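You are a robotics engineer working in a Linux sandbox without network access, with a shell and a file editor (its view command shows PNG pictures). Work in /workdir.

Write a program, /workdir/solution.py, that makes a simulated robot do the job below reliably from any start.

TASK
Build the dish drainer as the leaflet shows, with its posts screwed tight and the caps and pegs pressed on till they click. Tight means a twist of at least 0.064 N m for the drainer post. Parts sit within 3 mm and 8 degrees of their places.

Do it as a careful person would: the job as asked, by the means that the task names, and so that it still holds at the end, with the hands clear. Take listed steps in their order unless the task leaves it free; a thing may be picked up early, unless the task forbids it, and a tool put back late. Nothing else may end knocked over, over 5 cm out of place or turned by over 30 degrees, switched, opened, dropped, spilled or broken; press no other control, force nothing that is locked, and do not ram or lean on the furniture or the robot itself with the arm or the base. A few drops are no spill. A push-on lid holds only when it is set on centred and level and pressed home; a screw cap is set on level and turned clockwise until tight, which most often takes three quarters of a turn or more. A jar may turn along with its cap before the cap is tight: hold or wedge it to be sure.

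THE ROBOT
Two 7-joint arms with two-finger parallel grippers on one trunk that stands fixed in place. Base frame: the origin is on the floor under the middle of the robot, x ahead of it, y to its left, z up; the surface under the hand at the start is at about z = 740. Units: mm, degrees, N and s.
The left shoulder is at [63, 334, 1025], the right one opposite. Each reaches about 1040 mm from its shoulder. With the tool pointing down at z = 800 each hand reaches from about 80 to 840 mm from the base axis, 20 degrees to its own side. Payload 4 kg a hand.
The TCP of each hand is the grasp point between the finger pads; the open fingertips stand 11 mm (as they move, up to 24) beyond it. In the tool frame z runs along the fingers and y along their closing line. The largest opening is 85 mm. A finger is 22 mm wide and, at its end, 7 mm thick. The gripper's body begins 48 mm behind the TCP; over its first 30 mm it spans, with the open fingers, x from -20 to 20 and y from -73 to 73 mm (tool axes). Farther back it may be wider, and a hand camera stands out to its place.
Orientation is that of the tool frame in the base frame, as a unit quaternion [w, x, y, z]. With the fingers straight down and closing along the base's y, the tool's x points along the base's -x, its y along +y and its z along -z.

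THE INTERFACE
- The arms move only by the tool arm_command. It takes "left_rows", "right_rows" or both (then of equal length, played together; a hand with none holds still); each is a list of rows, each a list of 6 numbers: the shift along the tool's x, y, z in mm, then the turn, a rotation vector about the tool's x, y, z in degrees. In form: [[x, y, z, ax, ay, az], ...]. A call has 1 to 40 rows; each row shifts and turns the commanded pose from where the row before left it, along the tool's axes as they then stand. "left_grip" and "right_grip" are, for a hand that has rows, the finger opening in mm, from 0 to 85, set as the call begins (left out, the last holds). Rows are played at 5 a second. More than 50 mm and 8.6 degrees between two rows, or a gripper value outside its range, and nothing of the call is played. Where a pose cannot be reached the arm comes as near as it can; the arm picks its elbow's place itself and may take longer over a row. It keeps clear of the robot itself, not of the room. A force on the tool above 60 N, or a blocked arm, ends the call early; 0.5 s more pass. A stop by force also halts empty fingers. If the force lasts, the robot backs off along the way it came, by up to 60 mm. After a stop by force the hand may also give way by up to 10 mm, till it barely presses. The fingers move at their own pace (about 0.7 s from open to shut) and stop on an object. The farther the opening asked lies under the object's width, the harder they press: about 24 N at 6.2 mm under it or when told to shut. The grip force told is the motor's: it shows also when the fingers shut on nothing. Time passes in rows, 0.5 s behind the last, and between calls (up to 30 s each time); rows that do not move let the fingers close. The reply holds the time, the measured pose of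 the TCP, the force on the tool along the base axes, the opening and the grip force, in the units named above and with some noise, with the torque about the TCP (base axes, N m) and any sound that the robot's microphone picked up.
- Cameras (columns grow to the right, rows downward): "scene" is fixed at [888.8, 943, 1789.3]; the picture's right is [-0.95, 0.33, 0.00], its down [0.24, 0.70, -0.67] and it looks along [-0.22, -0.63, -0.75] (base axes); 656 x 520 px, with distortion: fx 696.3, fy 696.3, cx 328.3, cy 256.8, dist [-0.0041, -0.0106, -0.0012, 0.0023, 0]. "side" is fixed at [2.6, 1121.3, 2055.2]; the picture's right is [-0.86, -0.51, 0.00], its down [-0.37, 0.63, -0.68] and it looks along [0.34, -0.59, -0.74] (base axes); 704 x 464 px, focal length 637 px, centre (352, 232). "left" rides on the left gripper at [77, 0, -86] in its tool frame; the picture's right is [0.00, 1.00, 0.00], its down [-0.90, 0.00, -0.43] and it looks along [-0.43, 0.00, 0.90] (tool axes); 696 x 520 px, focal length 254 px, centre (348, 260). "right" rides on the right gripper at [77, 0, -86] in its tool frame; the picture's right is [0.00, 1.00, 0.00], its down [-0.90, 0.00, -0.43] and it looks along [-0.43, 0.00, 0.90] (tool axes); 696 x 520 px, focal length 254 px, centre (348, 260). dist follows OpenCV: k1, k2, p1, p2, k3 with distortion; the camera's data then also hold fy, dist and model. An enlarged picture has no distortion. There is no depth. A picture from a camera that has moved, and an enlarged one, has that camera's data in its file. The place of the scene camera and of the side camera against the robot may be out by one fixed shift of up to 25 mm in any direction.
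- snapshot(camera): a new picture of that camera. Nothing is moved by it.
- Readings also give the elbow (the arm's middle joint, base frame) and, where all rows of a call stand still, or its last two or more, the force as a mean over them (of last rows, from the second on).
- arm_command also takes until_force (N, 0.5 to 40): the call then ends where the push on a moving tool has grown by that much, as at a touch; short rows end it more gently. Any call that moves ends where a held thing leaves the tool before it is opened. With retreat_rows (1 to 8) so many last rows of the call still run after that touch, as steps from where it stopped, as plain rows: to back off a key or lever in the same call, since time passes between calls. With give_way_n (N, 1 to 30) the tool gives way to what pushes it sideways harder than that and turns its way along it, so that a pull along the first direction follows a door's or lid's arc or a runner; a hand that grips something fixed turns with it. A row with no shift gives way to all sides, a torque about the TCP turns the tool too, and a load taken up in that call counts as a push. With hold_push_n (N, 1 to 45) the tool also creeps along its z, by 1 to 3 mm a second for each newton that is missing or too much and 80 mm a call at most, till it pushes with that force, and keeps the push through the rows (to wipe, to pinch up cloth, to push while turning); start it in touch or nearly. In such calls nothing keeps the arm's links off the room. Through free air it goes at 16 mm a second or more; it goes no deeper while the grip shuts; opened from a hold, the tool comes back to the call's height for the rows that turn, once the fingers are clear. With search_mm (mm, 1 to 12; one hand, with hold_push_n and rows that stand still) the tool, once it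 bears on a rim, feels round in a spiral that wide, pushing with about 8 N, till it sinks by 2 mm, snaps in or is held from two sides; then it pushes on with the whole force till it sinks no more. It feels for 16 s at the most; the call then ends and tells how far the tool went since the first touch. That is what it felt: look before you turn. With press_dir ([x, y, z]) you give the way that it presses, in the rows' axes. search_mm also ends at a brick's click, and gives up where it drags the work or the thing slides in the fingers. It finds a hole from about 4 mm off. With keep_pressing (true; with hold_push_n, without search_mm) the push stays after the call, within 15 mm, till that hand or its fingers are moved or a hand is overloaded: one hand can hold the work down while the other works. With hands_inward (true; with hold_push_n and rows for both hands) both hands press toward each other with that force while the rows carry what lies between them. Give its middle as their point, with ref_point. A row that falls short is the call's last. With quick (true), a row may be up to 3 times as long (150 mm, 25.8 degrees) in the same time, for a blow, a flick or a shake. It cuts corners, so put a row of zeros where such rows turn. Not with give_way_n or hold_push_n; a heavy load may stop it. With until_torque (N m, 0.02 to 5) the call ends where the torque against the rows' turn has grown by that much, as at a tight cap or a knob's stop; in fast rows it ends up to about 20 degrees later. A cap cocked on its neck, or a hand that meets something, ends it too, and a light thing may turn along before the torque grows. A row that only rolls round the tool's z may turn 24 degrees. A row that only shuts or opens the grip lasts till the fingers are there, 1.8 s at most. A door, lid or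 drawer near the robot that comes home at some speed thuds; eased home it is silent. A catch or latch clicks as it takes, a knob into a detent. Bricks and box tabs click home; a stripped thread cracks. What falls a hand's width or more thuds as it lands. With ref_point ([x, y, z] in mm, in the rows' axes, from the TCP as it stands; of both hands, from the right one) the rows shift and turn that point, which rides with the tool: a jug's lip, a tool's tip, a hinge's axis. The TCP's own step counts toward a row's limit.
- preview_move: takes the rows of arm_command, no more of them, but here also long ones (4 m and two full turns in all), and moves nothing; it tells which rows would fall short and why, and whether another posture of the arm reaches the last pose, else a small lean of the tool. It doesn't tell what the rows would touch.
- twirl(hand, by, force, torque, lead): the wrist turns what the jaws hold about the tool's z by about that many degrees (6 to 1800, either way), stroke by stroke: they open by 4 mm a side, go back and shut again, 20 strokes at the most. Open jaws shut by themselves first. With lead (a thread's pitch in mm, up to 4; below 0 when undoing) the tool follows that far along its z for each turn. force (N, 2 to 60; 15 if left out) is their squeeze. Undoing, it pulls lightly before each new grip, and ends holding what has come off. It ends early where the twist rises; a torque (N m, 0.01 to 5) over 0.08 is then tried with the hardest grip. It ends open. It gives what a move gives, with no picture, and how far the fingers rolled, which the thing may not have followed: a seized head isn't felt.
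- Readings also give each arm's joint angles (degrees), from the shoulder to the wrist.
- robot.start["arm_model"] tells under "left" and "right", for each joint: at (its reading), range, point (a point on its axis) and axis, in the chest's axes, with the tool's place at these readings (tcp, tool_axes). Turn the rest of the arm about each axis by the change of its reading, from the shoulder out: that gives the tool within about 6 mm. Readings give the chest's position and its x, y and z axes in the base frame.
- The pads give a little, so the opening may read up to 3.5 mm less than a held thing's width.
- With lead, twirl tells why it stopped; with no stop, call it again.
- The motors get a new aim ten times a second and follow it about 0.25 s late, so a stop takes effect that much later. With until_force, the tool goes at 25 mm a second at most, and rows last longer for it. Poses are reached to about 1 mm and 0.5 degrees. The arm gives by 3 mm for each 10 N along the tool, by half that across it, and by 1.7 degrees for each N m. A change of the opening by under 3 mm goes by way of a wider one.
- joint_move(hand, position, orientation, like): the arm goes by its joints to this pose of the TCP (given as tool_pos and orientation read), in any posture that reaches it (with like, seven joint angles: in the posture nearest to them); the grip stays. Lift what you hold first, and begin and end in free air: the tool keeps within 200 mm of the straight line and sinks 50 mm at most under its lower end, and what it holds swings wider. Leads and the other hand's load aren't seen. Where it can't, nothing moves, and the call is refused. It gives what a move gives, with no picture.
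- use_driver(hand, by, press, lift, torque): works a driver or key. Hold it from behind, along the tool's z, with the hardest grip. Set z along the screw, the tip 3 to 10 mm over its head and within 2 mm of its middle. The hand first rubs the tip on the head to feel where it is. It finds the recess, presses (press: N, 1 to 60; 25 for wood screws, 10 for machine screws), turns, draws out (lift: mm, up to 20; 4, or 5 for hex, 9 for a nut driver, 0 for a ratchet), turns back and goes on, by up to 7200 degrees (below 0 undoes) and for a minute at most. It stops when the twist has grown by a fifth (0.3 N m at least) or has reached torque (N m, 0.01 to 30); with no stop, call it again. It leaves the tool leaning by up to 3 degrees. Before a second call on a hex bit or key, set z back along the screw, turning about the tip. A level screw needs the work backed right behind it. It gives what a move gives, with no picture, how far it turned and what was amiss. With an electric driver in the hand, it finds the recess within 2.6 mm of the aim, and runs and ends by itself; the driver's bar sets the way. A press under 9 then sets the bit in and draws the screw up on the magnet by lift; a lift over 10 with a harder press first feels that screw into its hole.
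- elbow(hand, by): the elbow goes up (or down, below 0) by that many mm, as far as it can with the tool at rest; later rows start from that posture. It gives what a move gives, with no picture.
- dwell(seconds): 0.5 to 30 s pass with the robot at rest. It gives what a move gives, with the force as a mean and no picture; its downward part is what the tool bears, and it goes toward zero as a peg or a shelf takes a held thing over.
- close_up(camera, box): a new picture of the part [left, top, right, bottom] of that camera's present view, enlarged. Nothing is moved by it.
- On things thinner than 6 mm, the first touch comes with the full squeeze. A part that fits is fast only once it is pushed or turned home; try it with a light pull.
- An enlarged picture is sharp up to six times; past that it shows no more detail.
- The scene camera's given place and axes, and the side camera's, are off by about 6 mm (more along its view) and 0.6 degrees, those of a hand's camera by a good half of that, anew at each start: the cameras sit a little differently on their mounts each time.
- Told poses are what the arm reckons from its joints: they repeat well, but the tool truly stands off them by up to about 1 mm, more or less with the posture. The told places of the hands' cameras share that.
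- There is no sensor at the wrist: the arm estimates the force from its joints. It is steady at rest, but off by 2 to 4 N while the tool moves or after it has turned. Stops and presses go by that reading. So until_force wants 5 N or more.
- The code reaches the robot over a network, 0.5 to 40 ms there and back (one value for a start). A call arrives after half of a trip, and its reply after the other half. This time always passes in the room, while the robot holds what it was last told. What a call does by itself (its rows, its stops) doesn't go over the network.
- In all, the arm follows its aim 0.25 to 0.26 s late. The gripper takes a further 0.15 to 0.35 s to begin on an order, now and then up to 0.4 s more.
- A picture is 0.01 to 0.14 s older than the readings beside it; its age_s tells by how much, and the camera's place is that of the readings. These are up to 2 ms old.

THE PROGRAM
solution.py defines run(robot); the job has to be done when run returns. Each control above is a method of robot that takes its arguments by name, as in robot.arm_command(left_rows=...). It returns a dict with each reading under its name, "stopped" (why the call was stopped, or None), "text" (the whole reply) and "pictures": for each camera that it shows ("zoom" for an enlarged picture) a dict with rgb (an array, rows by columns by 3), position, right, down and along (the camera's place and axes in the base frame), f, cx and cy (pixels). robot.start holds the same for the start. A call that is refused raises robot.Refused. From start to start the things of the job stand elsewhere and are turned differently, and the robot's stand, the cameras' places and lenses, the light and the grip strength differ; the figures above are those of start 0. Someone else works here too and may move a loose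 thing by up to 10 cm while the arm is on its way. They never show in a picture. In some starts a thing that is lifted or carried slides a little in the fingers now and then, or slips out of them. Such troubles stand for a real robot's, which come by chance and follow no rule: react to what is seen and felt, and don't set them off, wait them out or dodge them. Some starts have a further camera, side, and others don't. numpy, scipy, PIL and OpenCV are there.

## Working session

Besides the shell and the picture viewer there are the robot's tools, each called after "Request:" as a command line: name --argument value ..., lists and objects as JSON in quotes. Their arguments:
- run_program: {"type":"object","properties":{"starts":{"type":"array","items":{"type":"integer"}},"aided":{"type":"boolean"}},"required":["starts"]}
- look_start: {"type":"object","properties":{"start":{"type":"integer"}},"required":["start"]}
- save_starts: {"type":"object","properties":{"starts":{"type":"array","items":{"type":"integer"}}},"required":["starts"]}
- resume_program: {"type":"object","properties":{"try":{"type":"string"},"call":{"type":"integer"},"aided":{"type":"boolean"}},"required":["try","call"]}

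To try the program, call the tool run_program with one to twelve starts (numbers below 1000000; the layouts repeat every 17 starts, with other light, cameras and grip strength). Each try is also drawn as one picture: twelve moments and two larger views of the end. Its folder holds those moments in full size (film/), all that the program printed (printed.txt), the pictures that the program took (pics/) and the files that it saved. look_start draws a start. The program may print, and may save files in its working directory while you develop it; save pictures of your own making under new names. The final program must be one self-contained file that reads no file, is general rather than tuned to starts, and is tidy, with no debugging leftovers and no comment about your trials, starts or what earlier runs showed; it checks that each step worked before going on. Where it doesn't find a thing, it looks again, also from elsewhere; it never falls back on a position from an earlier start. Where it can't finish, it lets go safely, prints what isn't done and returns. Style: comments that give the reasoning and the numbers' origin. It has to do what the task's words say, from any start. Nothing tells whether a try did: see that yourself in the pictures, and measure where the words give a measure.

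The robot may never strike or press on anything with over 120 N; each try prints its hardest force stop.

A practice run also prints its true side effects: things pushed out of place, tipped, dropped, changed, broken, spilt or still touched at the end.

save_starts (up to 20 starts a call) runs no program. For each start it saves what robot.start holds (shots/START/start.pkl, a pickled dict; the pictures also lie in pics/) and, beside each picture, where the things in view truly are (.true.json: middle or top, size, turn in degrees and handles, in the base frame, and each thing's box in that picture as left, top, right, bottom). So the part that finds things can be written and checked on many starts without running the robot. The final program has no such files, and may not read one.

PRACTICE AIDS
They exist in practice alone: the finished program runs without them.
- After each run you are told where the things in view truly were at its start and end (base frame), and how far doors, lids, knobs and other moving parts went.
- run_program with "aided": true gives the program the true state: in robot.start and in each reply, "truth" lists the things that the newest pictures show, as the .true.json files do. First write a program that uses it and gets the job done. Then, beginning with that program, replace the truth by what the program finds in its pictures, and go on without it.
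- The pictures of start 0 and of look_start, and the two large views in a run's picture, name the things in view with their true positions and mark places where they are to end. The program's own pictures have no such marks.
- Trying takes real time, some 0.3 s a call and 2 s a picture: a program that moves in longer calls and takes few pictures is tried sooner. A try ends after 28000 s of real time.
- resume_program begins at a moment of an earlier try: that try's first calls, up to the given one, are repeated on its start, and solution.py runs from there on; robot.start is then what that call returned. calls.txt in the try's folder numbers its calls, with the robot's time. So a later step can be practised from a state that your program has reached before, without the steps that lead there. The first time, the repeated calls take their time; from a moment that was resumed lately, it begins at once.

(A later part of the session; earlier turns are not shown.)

View /workdir/tmp/scene_0.png

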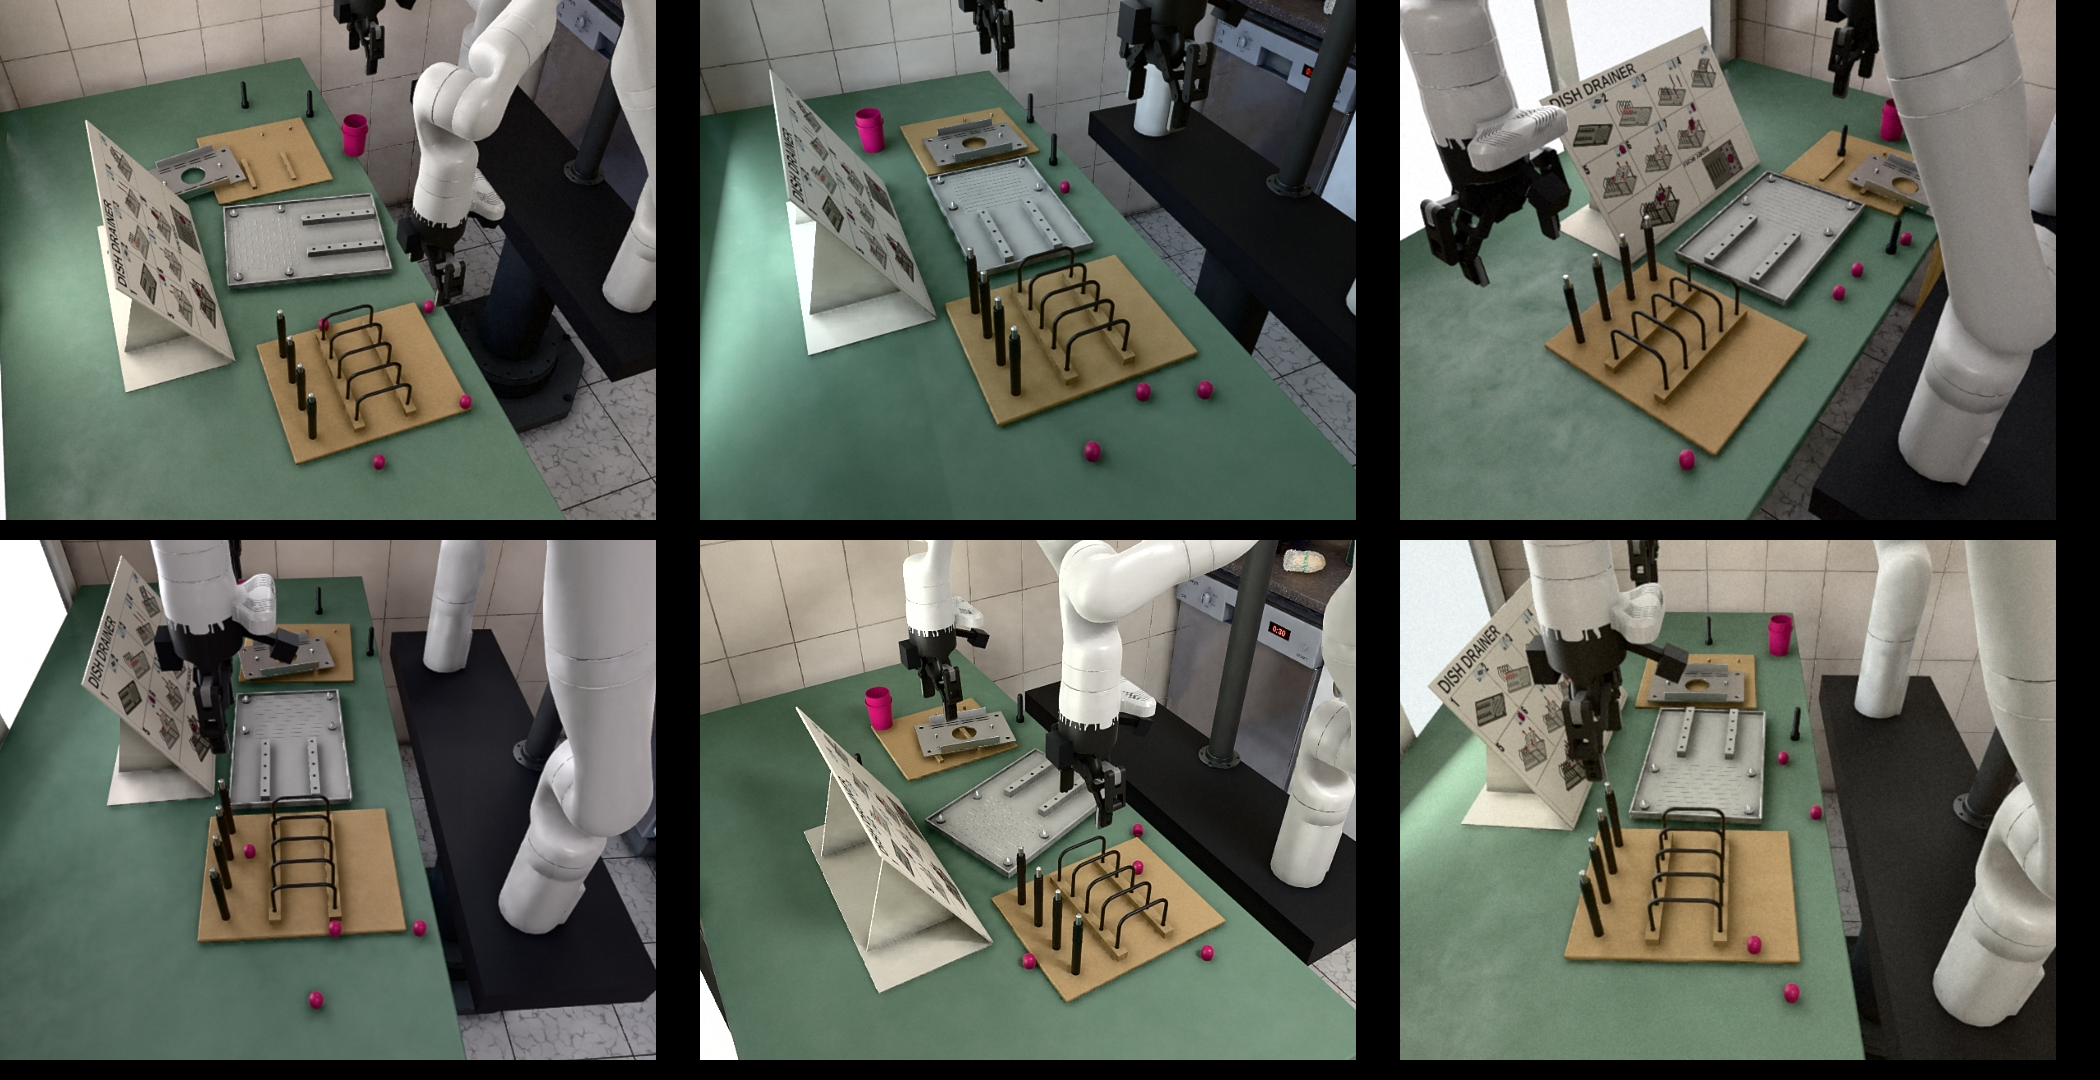

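View /workdir/tmp/scene_1.png

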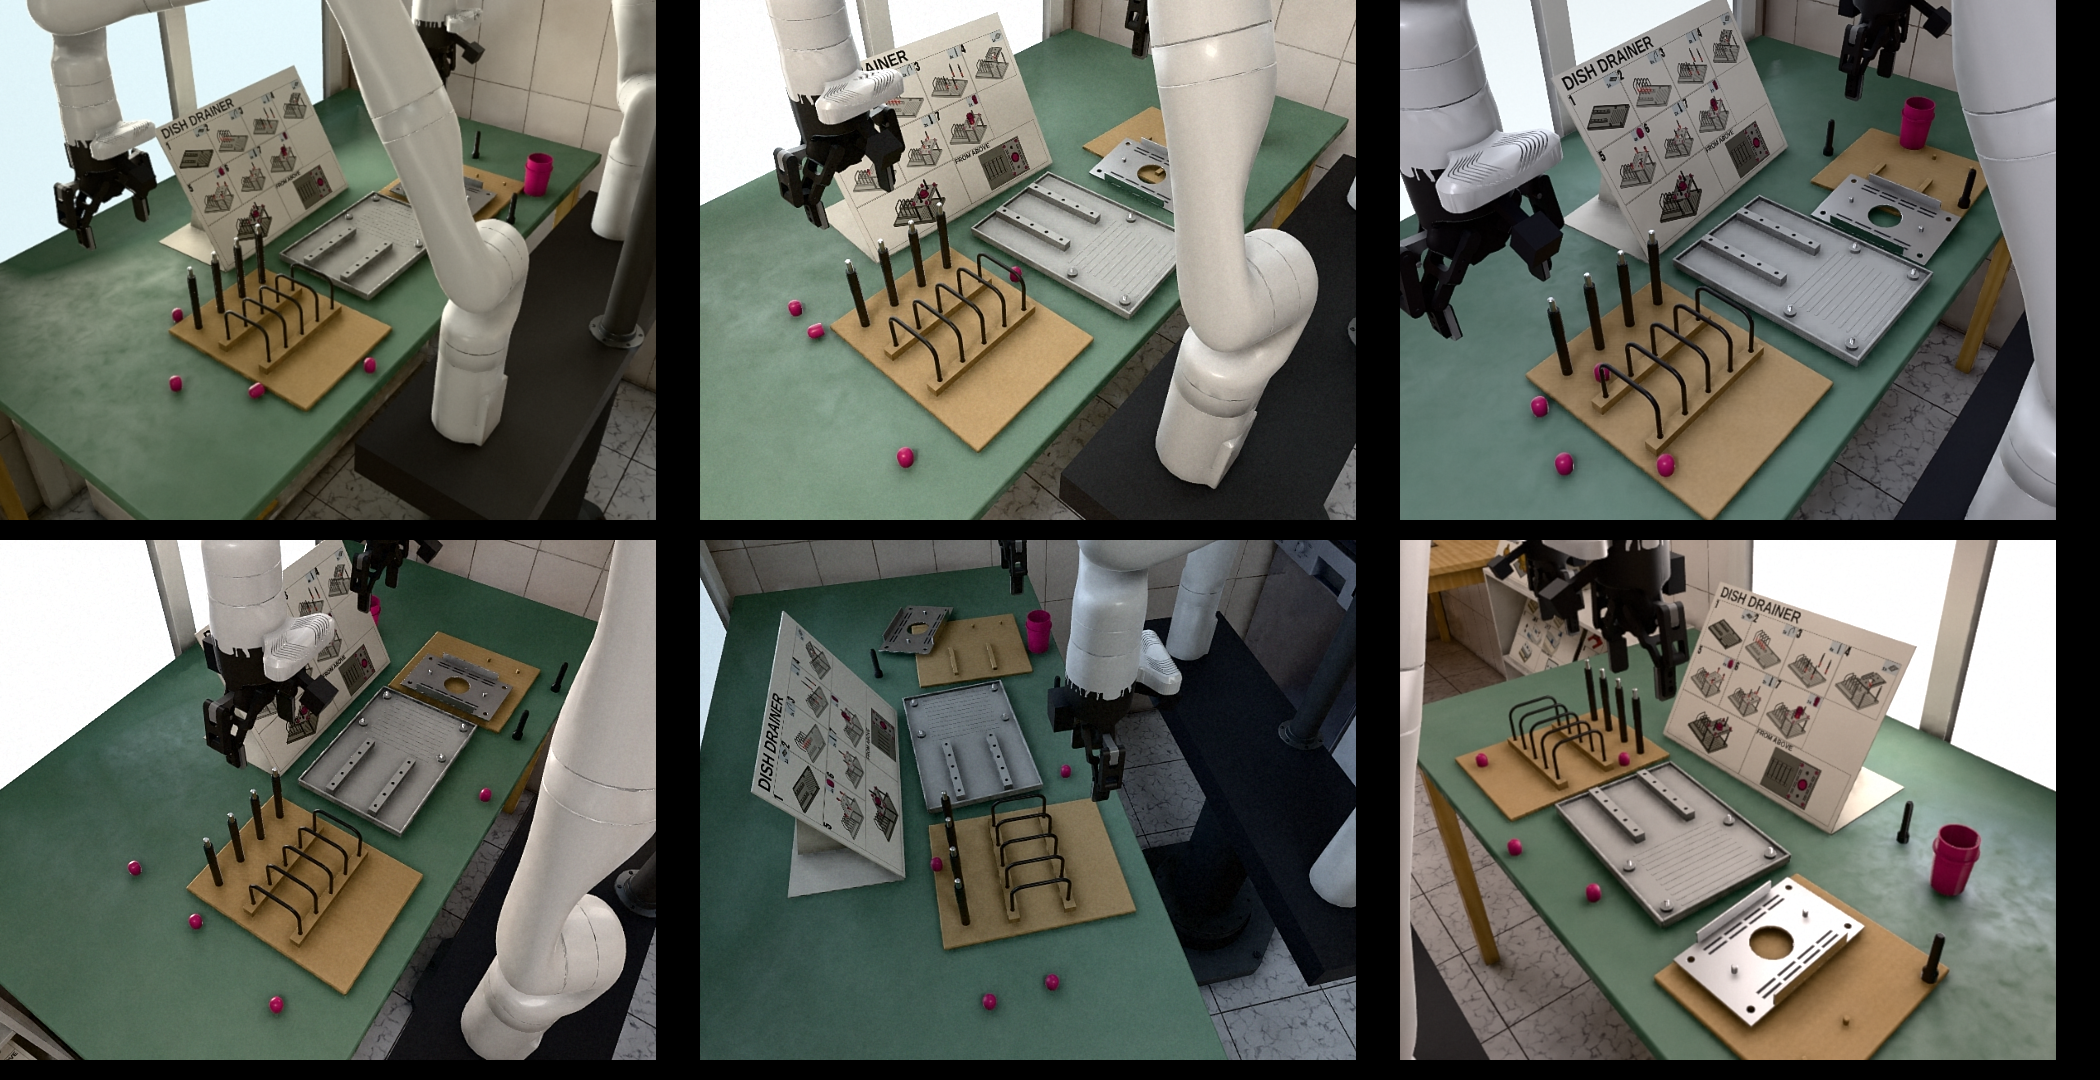

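View /workdir/tmp/scene_2.png

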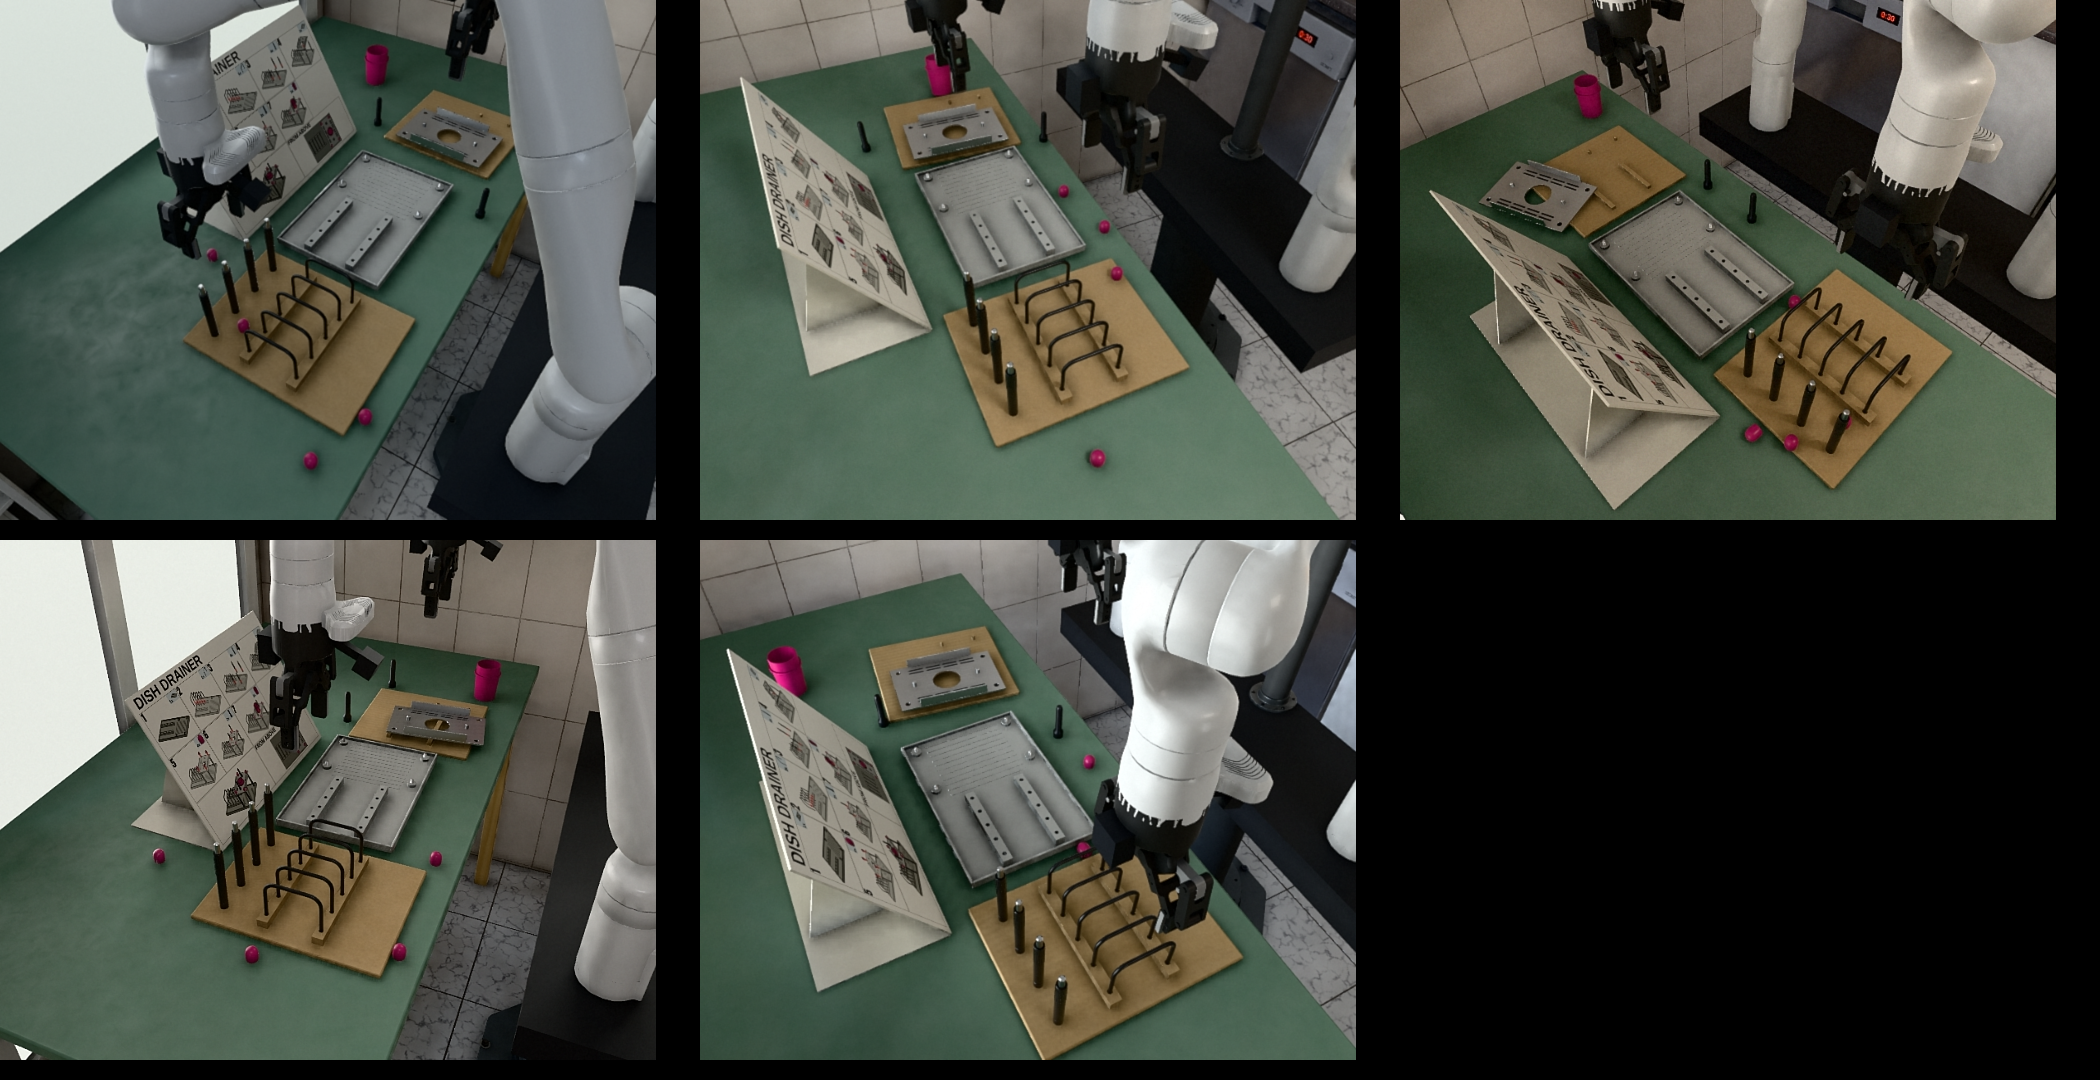

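```bash
cd /workdir; python3 -c "
import json,pickle,glob
for i in range(17):
    d=pickle.load(open(f'shots/{i}/start.pkl','rb'))
    print('---',i,list(d['pictures']),d['left_tool_pos'],d['right_tool_pos'],d['chest position'],d['chest axes'][0], d['pictures']['scene']['position'])
    seen={}
    for f in glob.glob(f'shots/{i}/pics/*.true.json'):
        for t in json.load(open(f))['things']:
            seen[(t['name'],tuple(t['centre']))]=t
    by={}
    for k in sorted(seen):
        t=seen[k]; by.setdefault(k[0],[]).append(t)
    for n,ts in by.items():
        print('  ',n,ts[0]['size'],' '.join('(%d,%d,%d y%d t%d)'%(*t['centre'],t['yaw'],t['tilt']) for t in ts))
"
```

```text
--- 0 ['scene', 'right', 'left', 'side'] [517.6, 354.4, 991.2] [438.5, -137.9, 1058.3] [0.1, 0.0, 1024.8] [1.0, 0.0, 0.0] [ 888.8  943.  1789.3]
   ball cap [18.0, 18.0, 22.0] (437,241,751 y39 t0) (466,450,759 y72 t0) (638,223,759 y-147 t0) (640,500,751 y-53 t0)
   cutlery cup [59.0, 59.0, 86.0] (406,-243,783 y153 t0)
   drainer base [320.0, 220.0, 27.0] (604,0,753 y-11 t0)
   drainer post [14.0, 14.0, 128.0] (725,257,812 y-90 t0) (725,312,812 y-90 t0) (725,367,812 y-90 t0) (725,422,812 y-90 t0)
   drainer shelf [128.0, 206.0, 22.0] (780,-267,757 y-85 t3)
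   plate hoop [6.0, 97.0, 82.0] (605,256,789 y-90 t0) (605,298,789 y-90 t0) (605,340,789 y-90 t0) (605,382,789 y-90 t0) (605,424,789 y-90 t0)
--- 1 ['scene', 'right', 'left', 'side'] [426.5, 172.0, 1079.5] [487.8, -240.2, 1005.7] [0.0, 0.1, 1024.8] [1.0, 0.0, 0.0] [ 805.   697.7 1399.9]
   ball cap [18.0, 18.0, 22.0] (373,-162,751 y-19 t0) (410,361,751 y170 t0) (489,332,751 y-102 t0) (593,386,751 y101 t0)
   cutlery cup [59.0, 59.0, 86.0] (699,-485,783 y-131 t0)
   drainer base [320.0, 220.0, 27.0] (516,-131,753 y-90 t0)
   drainer post [14.0, 14.0, 128.0] (648,212,812 y-89 t0) (648,267,812 y-89 t0) (649,158,812 y-89 t0) (650,103,812 y-89 t0)
   drainer shelf [128.0, 206.0, 22.0] (490,-389,767 y-89 t0)
   plate hoop [6.0, 97.0, 82.0] (528,225,789 y-89 t0) (528,267,789 y-89 t0) (529,141,789 y-89 t0) (529,183,789 y-89 t0) (530,99,789 y-89 t0)
--- 2 ['scene', 'right', 'left', 'side'] [495.5, 550.9, 1006.8] [375.9, -7.4, 1027.8] [-0.2, 0.1, 1024.8] [1.0, 0.0, 0.0] [  65.9  805.8 1384.5]
   ball cap [18.0, 18.0, 22.0] (244,-45,751 y-113 t0) (281,83,751 y-4 t0) (282,152,751 y157 t0) (304,525,751 y108 t0)
   cutlery cup [59.0, 59.0, 86.0] (421,-409,783 y104 t0)
   drainer base [320.0, 220.0, 27.0] (452,68,753 y-89 t0)
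   drainer post [14.0, 14.0, 128.0] (549,297,812 y-90 t0) (550,352,812 y-90 t0) (550,407,812 y-90 t0) (550,462,812 y-90 t0)
   drainer shelf [128.0, 206.0, 22.0] (309,-209,761 y91 t6)
   plate hoop [6.0, 97.0, 82.0] (429,296,789 y-90 t0) (429,338,789 y-90 t0) (430,380,789 y-90 t0) (430,422,789 y-90 t0) (430,464,789 y-90 t0)
--- 3 ['scene', 'right', 'left', 'side'] [492.9, 229.9, 1053.2] [506.7, -196.5, 1010.9] [-0.2, 0.0, 1024.8] [1.0, 0.0, 0.0] [ 385.2  752.  1501.7]
   ball cap [18.0, 18.0, 22.0] (236,360,751 y-113 t0) (362,357,759 y75 t0) (395,458,751 y94 t0) (492,208,759 y-145 t0)
   cutlery cup [59.0, 59.0, 86.0] (542,-563,783 y-175 t0)
   drainer base [320.0, 220.0, 27.0] (424,-56,753 y-90 t0)
   drainer post [14.0, 14.0, 128.0] (525,158,812 y-90 t0) (525,213,812 y-90 t0) (525,268,812 y-90 t0) (525,323,812 y-90 t0)
   drainer shelf [128.0, 206.0, 22.0] (429,-345,767 y100 t0)
   plate hoop [6.0, 97.0, 82.0] (405,156,789 y-90 t0) (405,198,789 y-90 t0) (405,240,789 y-90 t0) (405,282,789 y-90 t0) (405,324,789 y-90 t0)
--- 4 ['scene', 'right', 'left', 'side'] [479.2, 256.1, 1016.7] [532.2, -110.3, 1002.6] [0.0, -0.1, 1024.6] [1.0, 0.0004, 0.0] [ 917.4  870.9 1625.3]
   ball cap [18.0, 18.0, 22.0] (244,107,749 y-37 t90) (312,195,759 y152 t0) (329,396,751 y-76 t0) (576,270,751 y122 t0)
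   cutlery cup [59.0, 59.0, 86.0] (528,-487,791 y126 t0)
   drainer base [320.0, 220.0, 27.0] (397,-60,753 y18 t0)
   drainer post [14.0, 14.0, 128.0] (525,158,812 y-90 t0) (525,213,812 y-90 t0) (525,268,812 y-90 t0) (525,323,812 y-90 t0)
   drainer shelf [128.0, 206.0, 22.0] (387,-345,767 y-103 t0)
   plate hoop [6.0, 97.0, 82.0] (405,156,789 y-90 t0) (405,198,789 y-90 t0) (405,240,789 y-90 t0) (405,282,789 y-90 t0) (405,324,789 y-90 t0)
--- 5 ['scene', 'right', 'left', 'side'] [502.0, 205.9, 1025.5] [505.3, -198.2, 1044.2] [0.1, 0.0, 1025.0] [1.0, 0.0, 0.0] [ 365.3  686.3 1400.2]
   ball cap [18.0, 18.0, 22.0] (223,15,751 y78 t0) (270,-133,751 y20 t0) (286,341,751 y-115 t0) (331,279,759 y25 t0)
   cutlery cup [59.0, 59.0, 86.0] (257,-577,783 y-16 t0)
   drainer base [320.0, 220.0, 27.0] (417,-124,753 y87 t0)
   drainer post [14.0, 14.0, 128.0] (541,150,812 y-90 t0) (541,205,812 y-90 t0) (541,260,812 y-90 t0) (542,95,812 y-90 t0)
   drainer shelf [128.0, 206.0, 22.0] (447,-380,767 y-90 t0)
   plate hoop [6.0, 97.0, 82.0] (421,135,789 y-90 t0) (421,177,789 y-90 t0) (421,219,789 y-90 t0) (421,261,789 y-90 t0) (422,93,789 y-90 t0)
--- 6 ['scene', 'right', 'left', 'side'] [516.4, 546.7, 1020.2] [372.5, -54.6, 1047.2] [0.0, -0.2, 1024.7] [1.0, 0.0, 0.0] [-229.  1016.4 1546.2]
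   ball cap [18.0, 18.0, 22.0] (232,324,751 y83 t0) (341,478,749 y-10 t89) (454,541,751 y-100 t0) (579,423,751 y90 t0)
   cutlery cup [59.0, 59.0, 86.0] (261,-384,783 y178 t0)
   drainer base [320.0, 220.0, 27.0] (439,19,753 y-91 t0)
   drainer post [14.0, 14.0, 128.0] (525,257,812 y-90 t0) (525,312,812 y-90 t0) (525,367,812 y-90 t0) (525,422,812 y-90 t0)
   drainer shelf [128.0, 206.0, 22.0] (415,-230,767 y-90 t0)
   plate hoop [6.0, 97.0, 82.0] (405,256,789 y-90 t0) (405,298,789 y-90 t0) (405,340,789 y-90 t0) (405,382,789 y-90 t0) (405,424,789 y-90 t0)
--- 7 ['scene', 'right', 'left', 'side'] [472.9, 471.4, 1002.4] [376.5, -7.2, 1064.5] [-0.3, 0.1, 1024.7] [1.0, 0.0, 0.0] [ -46.6  762.6 1432.4]
   ball cap [18.0, 18.0, 22.0] (315,574,751 y25 t0) (428,249,751 y-167 t0) (568,530,749 y-20 t90) (631,523,751 y-5 t0)
   cutlery cup [59.0, 59.0, 86.0] (344,-386,783 y110 t0)
   drainer base [320.0, 220.0, 27.0] (402,105,753 y-178 t0)
   drainer post [14.0, 14.0, 128.0] (525,307,812 y-90 t0) (525,362,812 y-90 t0) (525,417,812 y-90 t0) (525,472,812 y-90 t0)
   drainer shelf [128.0, 206.0, 22.0] (411,-123,763 y90 t9)
   plate hoop [6.0, 97.0, 82.0] (405,306,789 y-90 t0) (405,348,789 y-90 t0) (405,390,789 y-90 t0) (405,432,789 y-90 t0) (405,474,789 y-90 t0)
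--- 8 ['scene', 'right', 'left', 'side'] [492.0, 568.9, 1012.6] [459.0, -32.6, 998.0] [-0.1, 0.0, 1024.7] [1.0, 0.0, 0.0] [  75.8  783.  1413.5]
   ball cap [18.0, 18.0, 22.0] (389,489,759 y9 t0) (483,555,751 y-73 t0) (540,441,759 y-176 t0) (566,520,751 y-49 t0)
   cutlery cup [59.0, 59.0, 86.0] (490,-332,791 y177 t0)
   drainer base [320.0, 220.0, 27.0] (455,115,753 y179 t0)
   drainer post [14.0, 14.0, 128.0] (577,297,812 y-91 t0) (579,352,812 y-91 t0) (580,407,812 y-91 t0) (581,462,812 y-91 t0)
   drainer shelf [128.0, 206.0, 22.0] (418,-81,760 y89 t8)
   plate hoop [6.0, 97.0, 82.0] (457,299,789 y-91 t0) (458,341,789 y-91 t0) (459,383,789 y-91 t0) (460,425,789 y-91 t0) (461,467,789 y-91 t0)
--- 9 ['scene', 'right', 'left', 'side'] [446.0, 310.1, 1082.9] [532.0, -107.0, 1024.6] [-0.0, -0.0, 1024.9] [1.0, 0.0004, 0.0] [ 115.3  651.3 1559.7]
   ball cap [18.0, 18.0, 22.0] (240,-42,751 y-148 t0) (328,477,751 y-29 t0) (510,446,751 y-135 t0) (660,431,751 y-152 t0)
   cutlery cup [59.0, 59.0, 86.0] (689,-354,783 y115 t0)
   drainer base [320.0, 220.0, 27.0] (435,-33,753 y-90 t0)
   drainer post [14.0, 14.0, 128.0] (525,208,812 y-90 t0) (525,263,812 y-90 t0) (525,318,812 y-90 t0) (525,373,812 y-90 t0)
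   drainer shelf [128.0, 206.0, 22.0] (415,-280,767 y-90 t0)
   plate hoop [6.0, 97.0, 82.0] (405,206,789 y-90 t0) (405,248,789 y-90 t0) (405,290,789 y-90 t0) (405,332,789 y-90 t0) (405,374,789 y-90 t0)
--- 10 ['scene', 'right', 'left', 'side'] [487.6, 239.6, 1032.7] [497.4, -219.1, 1042.2] [-0.1, 0.1, 1024.8] [1.0, 0.0004, 0.0] [ 654.2  679.4 1555.2]
   ball cap [18.0, 18.0, 22.0] (441,-2,751 y142 t0) (565,395,751 y129 t0) (659,404,751 y143 t0) (708,162,759 y-72 t0)
   cutlery cup [59.0, 59.0, 86.0] (403,-411,783 y75 t0)
   drainer base [320.0, 220.0, 27.0] (614,-123,753 y-86 t0)
   drainer post [14.0, 14.0, 128.0] (675,108,812 y-90 t0) (675,163,812 y-90 t0) (675,218,812 y-90 t0) (675,273,812 y-90 t0)
   drainer shelf [128.0, 206.0, 22.0] (681,-540,759 y-23 t5)
   plate hoop [6.0, 97.0, 82.0] (555,106,789 y-90 t0) (555,148,789 y-90 t0) (555,190,789 y-90 t0) (555,232,789 y-90 t0) (555,274,789 y-90 t0)
--- 11 ['scene', 'right', 'left', 'side'] [549.5, 302.1, 986.7] [447.4, -106.4, 1060.1] [0.0, 0.1, 1024.8] [1.0, 0.0, 0.0] [ 109.  -659.8 1373.1]
   ball cap [18.0, 18.0, 22.0] (331,98,751 y135 t0) (371,-61,751 y92 t0) (386,352,759 y146 t0) (582,194,759 y176 t0)
   cutlery cup [59.0, 59.0, 86.0] (762,-353,783 y-12 t0)
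   drainer base [320.0, 220.0, 27.0] (524,-18,753 y-93 t0)
   drainer post [14.0, 14.0, 128.0] (625,207,812 y-90 t0) (625,262,812 y-90 t0) (625,317,812 y-90 t0) (625,372,812 y-90 t0)
   drainer shelf [128.0, 206.0, 22.0] (489,-287,767 y-85 t0)
   plate hoop [6.0, 97.0, 82.0] (505,206,789 y-90 t0) (505,248,789 y-90 t0) (505,290,789 y-90 t0) (505,332,789 y-90 t0) (505,374,789 y-90 t0)
--- 12 ['scene', 'right', 'left', 'side'] [549.5, 392.6, 983.1] [375.7, -18.4, 1085.4] [0.1, 0.1, 1024.8] [1.0, 0.0, 0.0] [ 146.1  754.2 1523.6]
   ball cap [18.0, 18.0, 22.0] (292,419,751 y-113 t0) (325,516,751 y-39 t0) (540,389,759 y79 t0) (692,290,751 y103 t0)
   cutlery cup [59.0, 59.0, 86.0] (730,-417,783 y88 t0)
   drainer base [320.0, 220.0, 27.0] (497,39,753 y-91 t0)
   drainer post [14.0, 14.0, 128.0] (575,258,812 y-90 t0) (575,313,812 y-90 t0) (575,368,812 y-90 t0) (575,423,812 y-90 t0)
   drainer shelf [128.0, 206.0, 22.0] (460,-267,767 y-94 t0)
   plate hoop [6.0, 97.0, 82.0] (455,256,789 y-90 t0) (455,298,789 y-90 t0) (455,340,789 y-90 t0) (455,382,789 y-90 t0) (455,424,789 y-90 t0)
--- 13 ['scene', 'right', 'left', 'side'] [461.2, 287.7, 1079.6] [533.1, -105.8, 1001.5] [-0.1, -0.2, 1024.6] [1.0, 0.0, 0.0] [ 733.6  711.7 1488.8]
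   ball cap [18.0, 18.0, 22.0] (331,99,751 y-35 t0) (356,-21,751 y-40 t0) (370,213,759 y102 t0) (548,479,751 y-67 t0)
   cutlery cup [59.0, 59.0, 86.0] (465,-480,786 y59 t11)
   drainer base [320.0, 220.0, 27.0] (500,-24,753 y-89 t0)
   drainer post [14.0, 14.0, 128.0] (625,207,812 y-90 t0) (625,262,812 y-90 t0) (625,317,812 y-90 t0) (625,372,812 y-90 t0)
   drainer shelf [128.0, 206.0, 22.0] (494,-283,767 y-94 t0)
   plate hoop [6.0, 97.0, 82.0] (505,206,789 y-90 t0) (505,248,789 y-90 t0) (505,290,789 y-90 t0) (505,332,789 y-90 t0) (505,374,789 y-90 t0)
--- 14 ['scene', 'right', 'left', 'side'] [498.2, 217.4, 1049.8] [492.6, -230.2, 1053.4] [-0.1, 0.1, 1024.9] [1.0, 0.0004, 0.0] [ 879.4  372.7 1527.7]
   ball cap [18.0, 18.0, 22.0] (424,71,759 y111 t0) (532,262,759 y129 t0) (611,229,759 y86 t0) (639,181,749 y179 t89)
   cutlery cup [59.0, 59.0, 86.0] (348,-640,783 y-115 t0)
   drainer base [320.0, 220.0, 27.0] (498,-119,753 y-92 t0)
   drainer post [14.0, 14.0, 128.0] (575,108,812 y-90 t0) (575,163,812 y-90 t0) (575,218,812 y-90 t0) (575,273,812 y-90 t0)
   drainer shelf [128.0, 206.0, 22.0] (600,-467,760 y-158 t5)
   plate hoop [6.0, 97.0, 82.0] (455,106,789 y-90 t0) (455,148,789 y-90 t0) (455,190,789 y-90 t0) (455,232,789 y-90 t0) (455,274,789 y-90 t0)
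--- 15 ['scene', 'right', 'left', 'side'] [497.5, 381.5, 1079.6] [451.9, -85.1, 1087.6] [0.0, 0.1, 1024.9] [1.0, 0.0, 0.0] [ 164.7 1089.7 1535.9]
   ball cap [18.0, 18.0, 22.0] (344,408,751 y28 t0) (350,187,751 y-153 t0) (540,494,751 y56 t0) (786,361,751 y112 t0)
   cutlery cup [59.0, 59.0, 86.0] (401,-440,783 y-134 t0)
   drainer base [320.0, 220.0, 27.0] (537,40,753 y-89 t0)
   drainer post [14.0, 14.0, 128.0] (625,257,812 y-90 t0) (625,312,812 y-90 t0) (625,367,812 y-90 t0) (625,422,812 y-90 t0)
   drainer shelf [128.0, 206.0, 22.0] (464,-240,766 y-81 t4)
   plate hoop [6.0, 97.0, 82.0] (505,256,789 y-90 t0) (505,298,789 y-90 t0) (505,340,789 y-90 t0) (505,382,789 y-90 t0) (505,424,789 y-90 t0)
--- 16 ['scene', 'right', 'left', 'side'] [546.5, 375.1, 1016.2] [375.0, -32.2, 1059.3] [0.1, 0.0, 1024.8] [1.0, 0.0, 0.0] [ 798.2  621.2 1533.7]
   ball cap [18.0, 18.0, 22.0] (335,225,749 y90 t89) (357,-5,751 y-158 t0) (395,99,751 y148 t0) (461,155,749 y-3 t89)
   cutlery cup [59.0, 59.0, 86.0] (778,-449,783 y123 t0)
   drainer base [320.0, 220.0, 27.0] (535,-20,753 y-90 t0)
   drainer post [14.0, 14.0, 128.0] (625,208,812 y-90 t0) (625,263,812 y-90 t0) (625,318,812 y-90 t0) (625,373,812 y-90 t0)
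   drainer shelf [128.0, 206.0, 22.0] (500,-320,767 y-98 t0)
   plate hoop [6.0, 97.0, 82.0] (505,206,789 y-90 t0) (505,248,789 y-90 t0) (505,290,789 y-90 t0) (505,332,789 y-90 t0) (505,374,789 y-90 t0)
```

```bash
cd /workdir; cat > solution.py <<'EOF'
import numpy as np, json
def run(robot):
    print(list(robot.start.keys()))
    print(robot.start.get('truth'))
    r = robot.close_up(camera='scene', box=[240,30,530,290])
    print(r['text'])
    for box in ([290,40,400,130],[390,60,520,170],[270,100,380,190],[350,130,470,220],[260,160,370,250],[350,180,460,280]):
        r = robot.close_up(camera='scene', box=box)
        p=r['pictures']['zoom']
        print({k:(v if k!='rgb' else v.shape) for k,v in p.items()})
    for box in ([150,210,400,390],[240,320,480,500],[480,250,640,460],[40,110,280,290]):
        r = robot.close_up(camera='scene', box=box)
EOF
```

```text
(no output)
```

Request:
run_program --starts '[11]' --aided true

```text
start 11: the program ran to its end; ended at 0 s after 11 calls; force stops 0; side effects: none; picture: runs/002_start11/film.png
truly, at the start (base frame, mm): drainer base middle [524.0, -18.0, 753.0], turned -93.0 degrees; plate hoop middle [505.0, 374.0, 789.0], turned -90.0 degrees; plate hoop middle [505.0, 332.0, 789.0], turned -90.0 degrees; plate hoop middle [505.0, 290.0, 789.0], turned -90.0 degrees; plate hoop middle [505.0, 248.0, 789.0], turned -90.0 degrees; plate hoop middle [505.0, 206.0, 789.0], turned -90.0 degrees; drainer shelf middle [489.0, -287.0, 767.0], turned -85.0 degrees; cutlery cup middle [762.0, -353.0, 783.0], turned -12.0 degrees; drainer post middle [625.0, 372.0, 812.0], turned -90.0 degrees; ball cap middle [331.0, 98.0, 751.0], turned 135.0 degrees; drainer post middle [625.0,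 317.0, 812.0], turned -90.0 degrees; ball cap middle [582.0, 194.0, 759.0], turned 176.0 degrees; drainer post middle [625.0, 262.0, 812.0], turned -90.0 degrees; ball cap middle [386.0, 352.0, 759.0], turned 146.0 degrees; drainer post middle [625.0, 207.0, 812.0], turned -90.0 degrees; ball cap middle [371.0, -61.0, 751.0], turned 92.0 degrees
truly, at the end (base frame, mm): drainer base middle [524.0, -18.0, 753.0], turned -93.0 degrees; plate hoop middle [505.0, 374.0, 789.0], turned -90.0 degrees; plate hoop middle [505.0, 332.0, 789.0], turned -90.0 degrees; plate hoop middle [505.0, 290.0, 789.0], turned -90.0 degrees; plate hoop middle [505.0, 248.0, 789.0], turned -90.0 degrees; plate hoop middle [505.0, 206.0, 789.0], turned -90.0 degrees; drainer shelf middle [489.0, -287.0, 767.0], turned -85.0 degrees; cutlery cup middle [762.0, -353.0, 783.0], turned -12.0 degrees; drainer post middle [625.0, 372.0, 812.0], turned -90.0 degrees; ball cap middle [331.0, 98.0, 751.0], turned 135.0 degrees; drainer post middle [625.0, 317.0, 812.0], turned -90.0 degrees; ball cap middle [582.0, 194.0, 759.0], turned 176.0 degrees; drainer post middle [625.0, 262.0, 812.0], turned -90.0 degrees; ball cap middle [386.0, 352.0, 759.0], turned 146.0 degrees; drainer post middle [625.0, 207.0, 812.0], turned -90.0 degrees; ball cap middle [371.0, -61.0, 751.0], turned 92.0 degrees
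18.0, 22.0], 'yaw': 135.0, 'tilt': 0, 'foot_top_z': [740.0, 761.0]}, {'name': 'drainer post', 'centre': [625.0, 317.0, 812.0], 'size': [14.0, 14.0, 128.0], 'yaw': -90.0, 'tilt': 0, 'foot_top_z': [748.0, 876.0]}, {'name': 'ball cap', 'centre': [582.0, 194.0, 759.0], 'size': [18.0, 18.0, 22.0], 'yaw': 176.0, 'tilt': 0, 'foot_top_z': [748.0, 769.0]}, {'name': 'drainer post', 'centre': [625.0, 262.0, 812.0], 'size': [14.0, 14.0, 128.0], 'yaw': -90.0, 'tilt': 0, 'foot_top_z': [748.0, 876.0]}, {'name': 'ball cap', 'centre': [386.0, 352.0, 759.0], 'size': [18.0, 18.0, 22.0], 'yaw': 146.0, 'tilt': 0, 'foot_top_z': [748.0, 769.0]}, {'name': 'drainer post', 'centre': [625.0, 207.0, 812.0], 'size': [14.0, 14.0, 128.0], 'yaw': -90.0, 'tilt': 0, 'foot_top_z': [748.0, 876.0]}, {'name': 'ball cap', 'centre': [371.0, -61.0, 751.0], 'size': [18.0, 18.0, 22.0], 'yaw': 92.0, 'tilt': 0, 'foot_top_z': [740.0, 761.0]}]
2.00 times; it has an f, cx and cy of its own
{'position': array([ 109. , -659.8, 1373.1]), 'right': array([ 0.7659, -0.643 ,  0.    ]), 'down': array([-0.3697, -0.4403, -0.8182]), 'along': array([ 0.5261,  0.6266, -0.5749]), 'f': 3668.9, 'cx': 232.2, 'cy': 1253.1, 'age_s': 0.097, 'rgb': (521, 656, 3)}
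{'position': array([ 109. , -659.8, 1373.1]), 'right': array([ 0.7659, -0.643 ,  0.    ]), 'down': array([-0.3697, -0.4403, -0.8182]), 'along': array([ 0.5261,  0.6266, -0.5749]), 'f': 3005.8, 'cx': -270.9, 'cy': 931.3, 'age_s': 0.083, 'rgb': (521, 656, 3)}
{'position': array([ 109. , -659.8, 1373.1]), 'right': array([ 0.7659, -0.643 ,  0.    ]), 'down': array([-0.3697, -0.4403, -0.8182]), 'along': array([ 0.5261,  0.6266, -0.5749]), 'f': 3672.2, 'cx': 347.4, 'cy': 907.3, 'age_s': 0.103, 'rgb': (521, 656, 3)}
{'position': array([ 109. , -659.8, 1373.1]), 'right': array([ 0.7659, -0.643 ,  0.    ]), 'down': array([-0.3697, -0.4403, -0.8182]), 'along': array([ 0.5261,  0.6266, -0.5749]), 'f': 3471.3, 'cx': -118.3, 'cy': 707.4, 'age_s': 0.113, 'rgb': (521, 656, 3)}
{'position': array([ 109. , -659.8, 1373.1]), 'right': array([ 0.7659, -0.643 ,  0.    ]), 'down': array([-0.3697, -0.4403, -0.8182]), 'along': array([ 0.5261,  0.6266, -0.5749]), 'f': 3672.2, 'cx': 405.2, 'cy': 560.3, 'age_s': 0.1, 'rgb': (521, 656, 3)}
{'position': array([ 109. , -659.8, 1373.1]), 'right': array([ 0.7659, -0.643 ,  0.    ]), 'down': array([-0.3697, -0.4403, -0.8182]), 'along': array([ 0.5261,  0.6266, -0.5749]), 'f': 3304.4, 'cx': -71.2, 'cy': 399.8, 'age_s': 0.087, 'rgb': (521, 656, 3)}
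```

```bash
cd /workdir; ls -R runs/002_start11; cat runs/002_start11/calls.txt; head -c 1500 runs/002_start11/printed.txt; python3 -c "
from PIL import Image
import glob
fs=sorted(glob.glob('runs/002_start11/pics/*zoom*.png'))
print(fs)
W=Image.new('RGB',(660*3,525*2))
for k,f in enumerate(fs[1:7]): W.paste(Image.open(f),((k%3)*660,(k//3)*525))
W.save('tmp/a.png')
W=Image.new('RGB',(660*2,525*2))
for k,f in enumerate(fs[7:11]): W.paste(Image.open(f),((k%2)*660,(k//2)*525))
W.save('tmp/b.png')
"
```

```text
runs/002_start11:
calls.txt
film
film.png
pics
printed.txt
solution.py

runs/002_start11/film:
00_0s.png
01_0s.png
02_0s.png
03_0s.png
04_0s.png
05_0s.png
06_0s.png
07_0s.png
08_0s.png
09_0s.png
10_0s.png
11_0s.png

runs/002_start11/pics:
000_left.json
000_left.png
000_right.json
000_right.png
000_scene.json
000_scene.png
000_side.json
000_side.png
001_zoom.json
001_zoom.png
002_zoom.json
002_zoom.png
003_zoom.json
003_zoom.png
004_zoom.json
004_zoom.png
005_zoom.json
005_zoom.png
006_zoom.json
006_zoom.png
007_zoom.json
007_zoom.png
008_zoom.json
008_zoom.png
009_zoom.json
009_zoom.png
010_zoom.json
010_zoom.png
011_zoom.json
011_zoom.png
1 0.1 s close_up
2 0.1 s close_up
3 0.1 s close_up
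4 0.1 s close_up
5 0.1 s close_up
6 0.1 s close_up
7 0.2 s close_up
8 0.2 s close_up
9 0.2 s close_up
10 0.2 s close_up
11 0.2 s close_up
['stopped', 'text', 't', 'left_tool_pos', 'left_orientation', 'left_contact_force', 'left_torque', 'left_gripper_width', 'left_finger_force', 'left_joint angles', 'left_elbow', 'right_tool_pos', 'right_orientation', 'right_contact_force', 'right_torque', 'right_gripper_width', 'right_finger_force', 'right_joint angles', 'right_elbow', 'chest position', 'chest axes', 'truth', 'pictures', 'arm_model']
[{'name': 'drainer base', 'centre': [524.0, -18.0, 753.0], 'size': [320.0, 220.0, 27.0], 'yaw': -93.0, 'tilt': 0, 'foot_top_z': [740.0, 767.0]}, {'name': 'plate hoop', 'centre': [505.0, 374.0, 789.0], 'size': [6.0, 97.0, 82.0], 'yaw': -90.0, 'tilt': 0, 'foot_top_z': [748.0, 830.0]}, {'name': 'plate hoop', 'centre': [505.0, 332.0, 789.0], 'size': [6.0, 97.0, 82.0], 'yaw': -90.0, 'tilt': 0, 'foot_top_z': [748.0, 830.0]}, {'name': 'plate hoop', 'centre': [505.0, 290.0, 789.0], 'size': [6.0, 97.0, 82.0], 'yaw': -90.0, 'tilt': 0, 'foot_top_z': [748.0, 830.0]}, {'name': 'plate hoop', 'centre': [505.0, 248.0, 789.0], 'size': [6.0, 97.0, 82.0], 'yaw': -90.0, 'tilt': 0, 'foot_top_z': [748.0, 830.0]}, {'name': 'plate hoop', 'centre': [505.0, 206.0, 789.0], 'size': [6.0, 97.0, 82.0], 'yaw': -90.0, 'tilt': 0, 'foot_top_z': [748.0, 830.0]}, {'name': 'drainer shelf', 'centre': [489.0, -287.0, 767.0], 'size': [128.0, 206.0, 22.0], 'yaw': -85.0, 'tilt': 0, 'foot_top_z': [756.0, 778.0]}, {'name': 'cutlery cup', 'centre': [762.0, -353.0, 783.0], 'size': [59.0, 59.0, 86.0], 'yaw': -12.0, 'tilt': 0, ['runs/002_start11/pics/001_zoom.png', 'runs/002_start11/pics/002_zoom.png', 'runs/002_start11/pics/003_zoom.png', 'runs/002_start11/pics/004_zoom.png', 'runs/002_start11/pics/005_zoom.png',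 'runs/002_start11/pics/006_zoom.png', 'runs/002_start11/pics/007_zoom.png', 'runs/002_start11/pics/008_zoom.png', 'runs/002_start11/pics/009_zoom.png', 'runs/002_start11/pics/010_zoom.png', 'runs/002_start11/pics/011_zoom.png']
```

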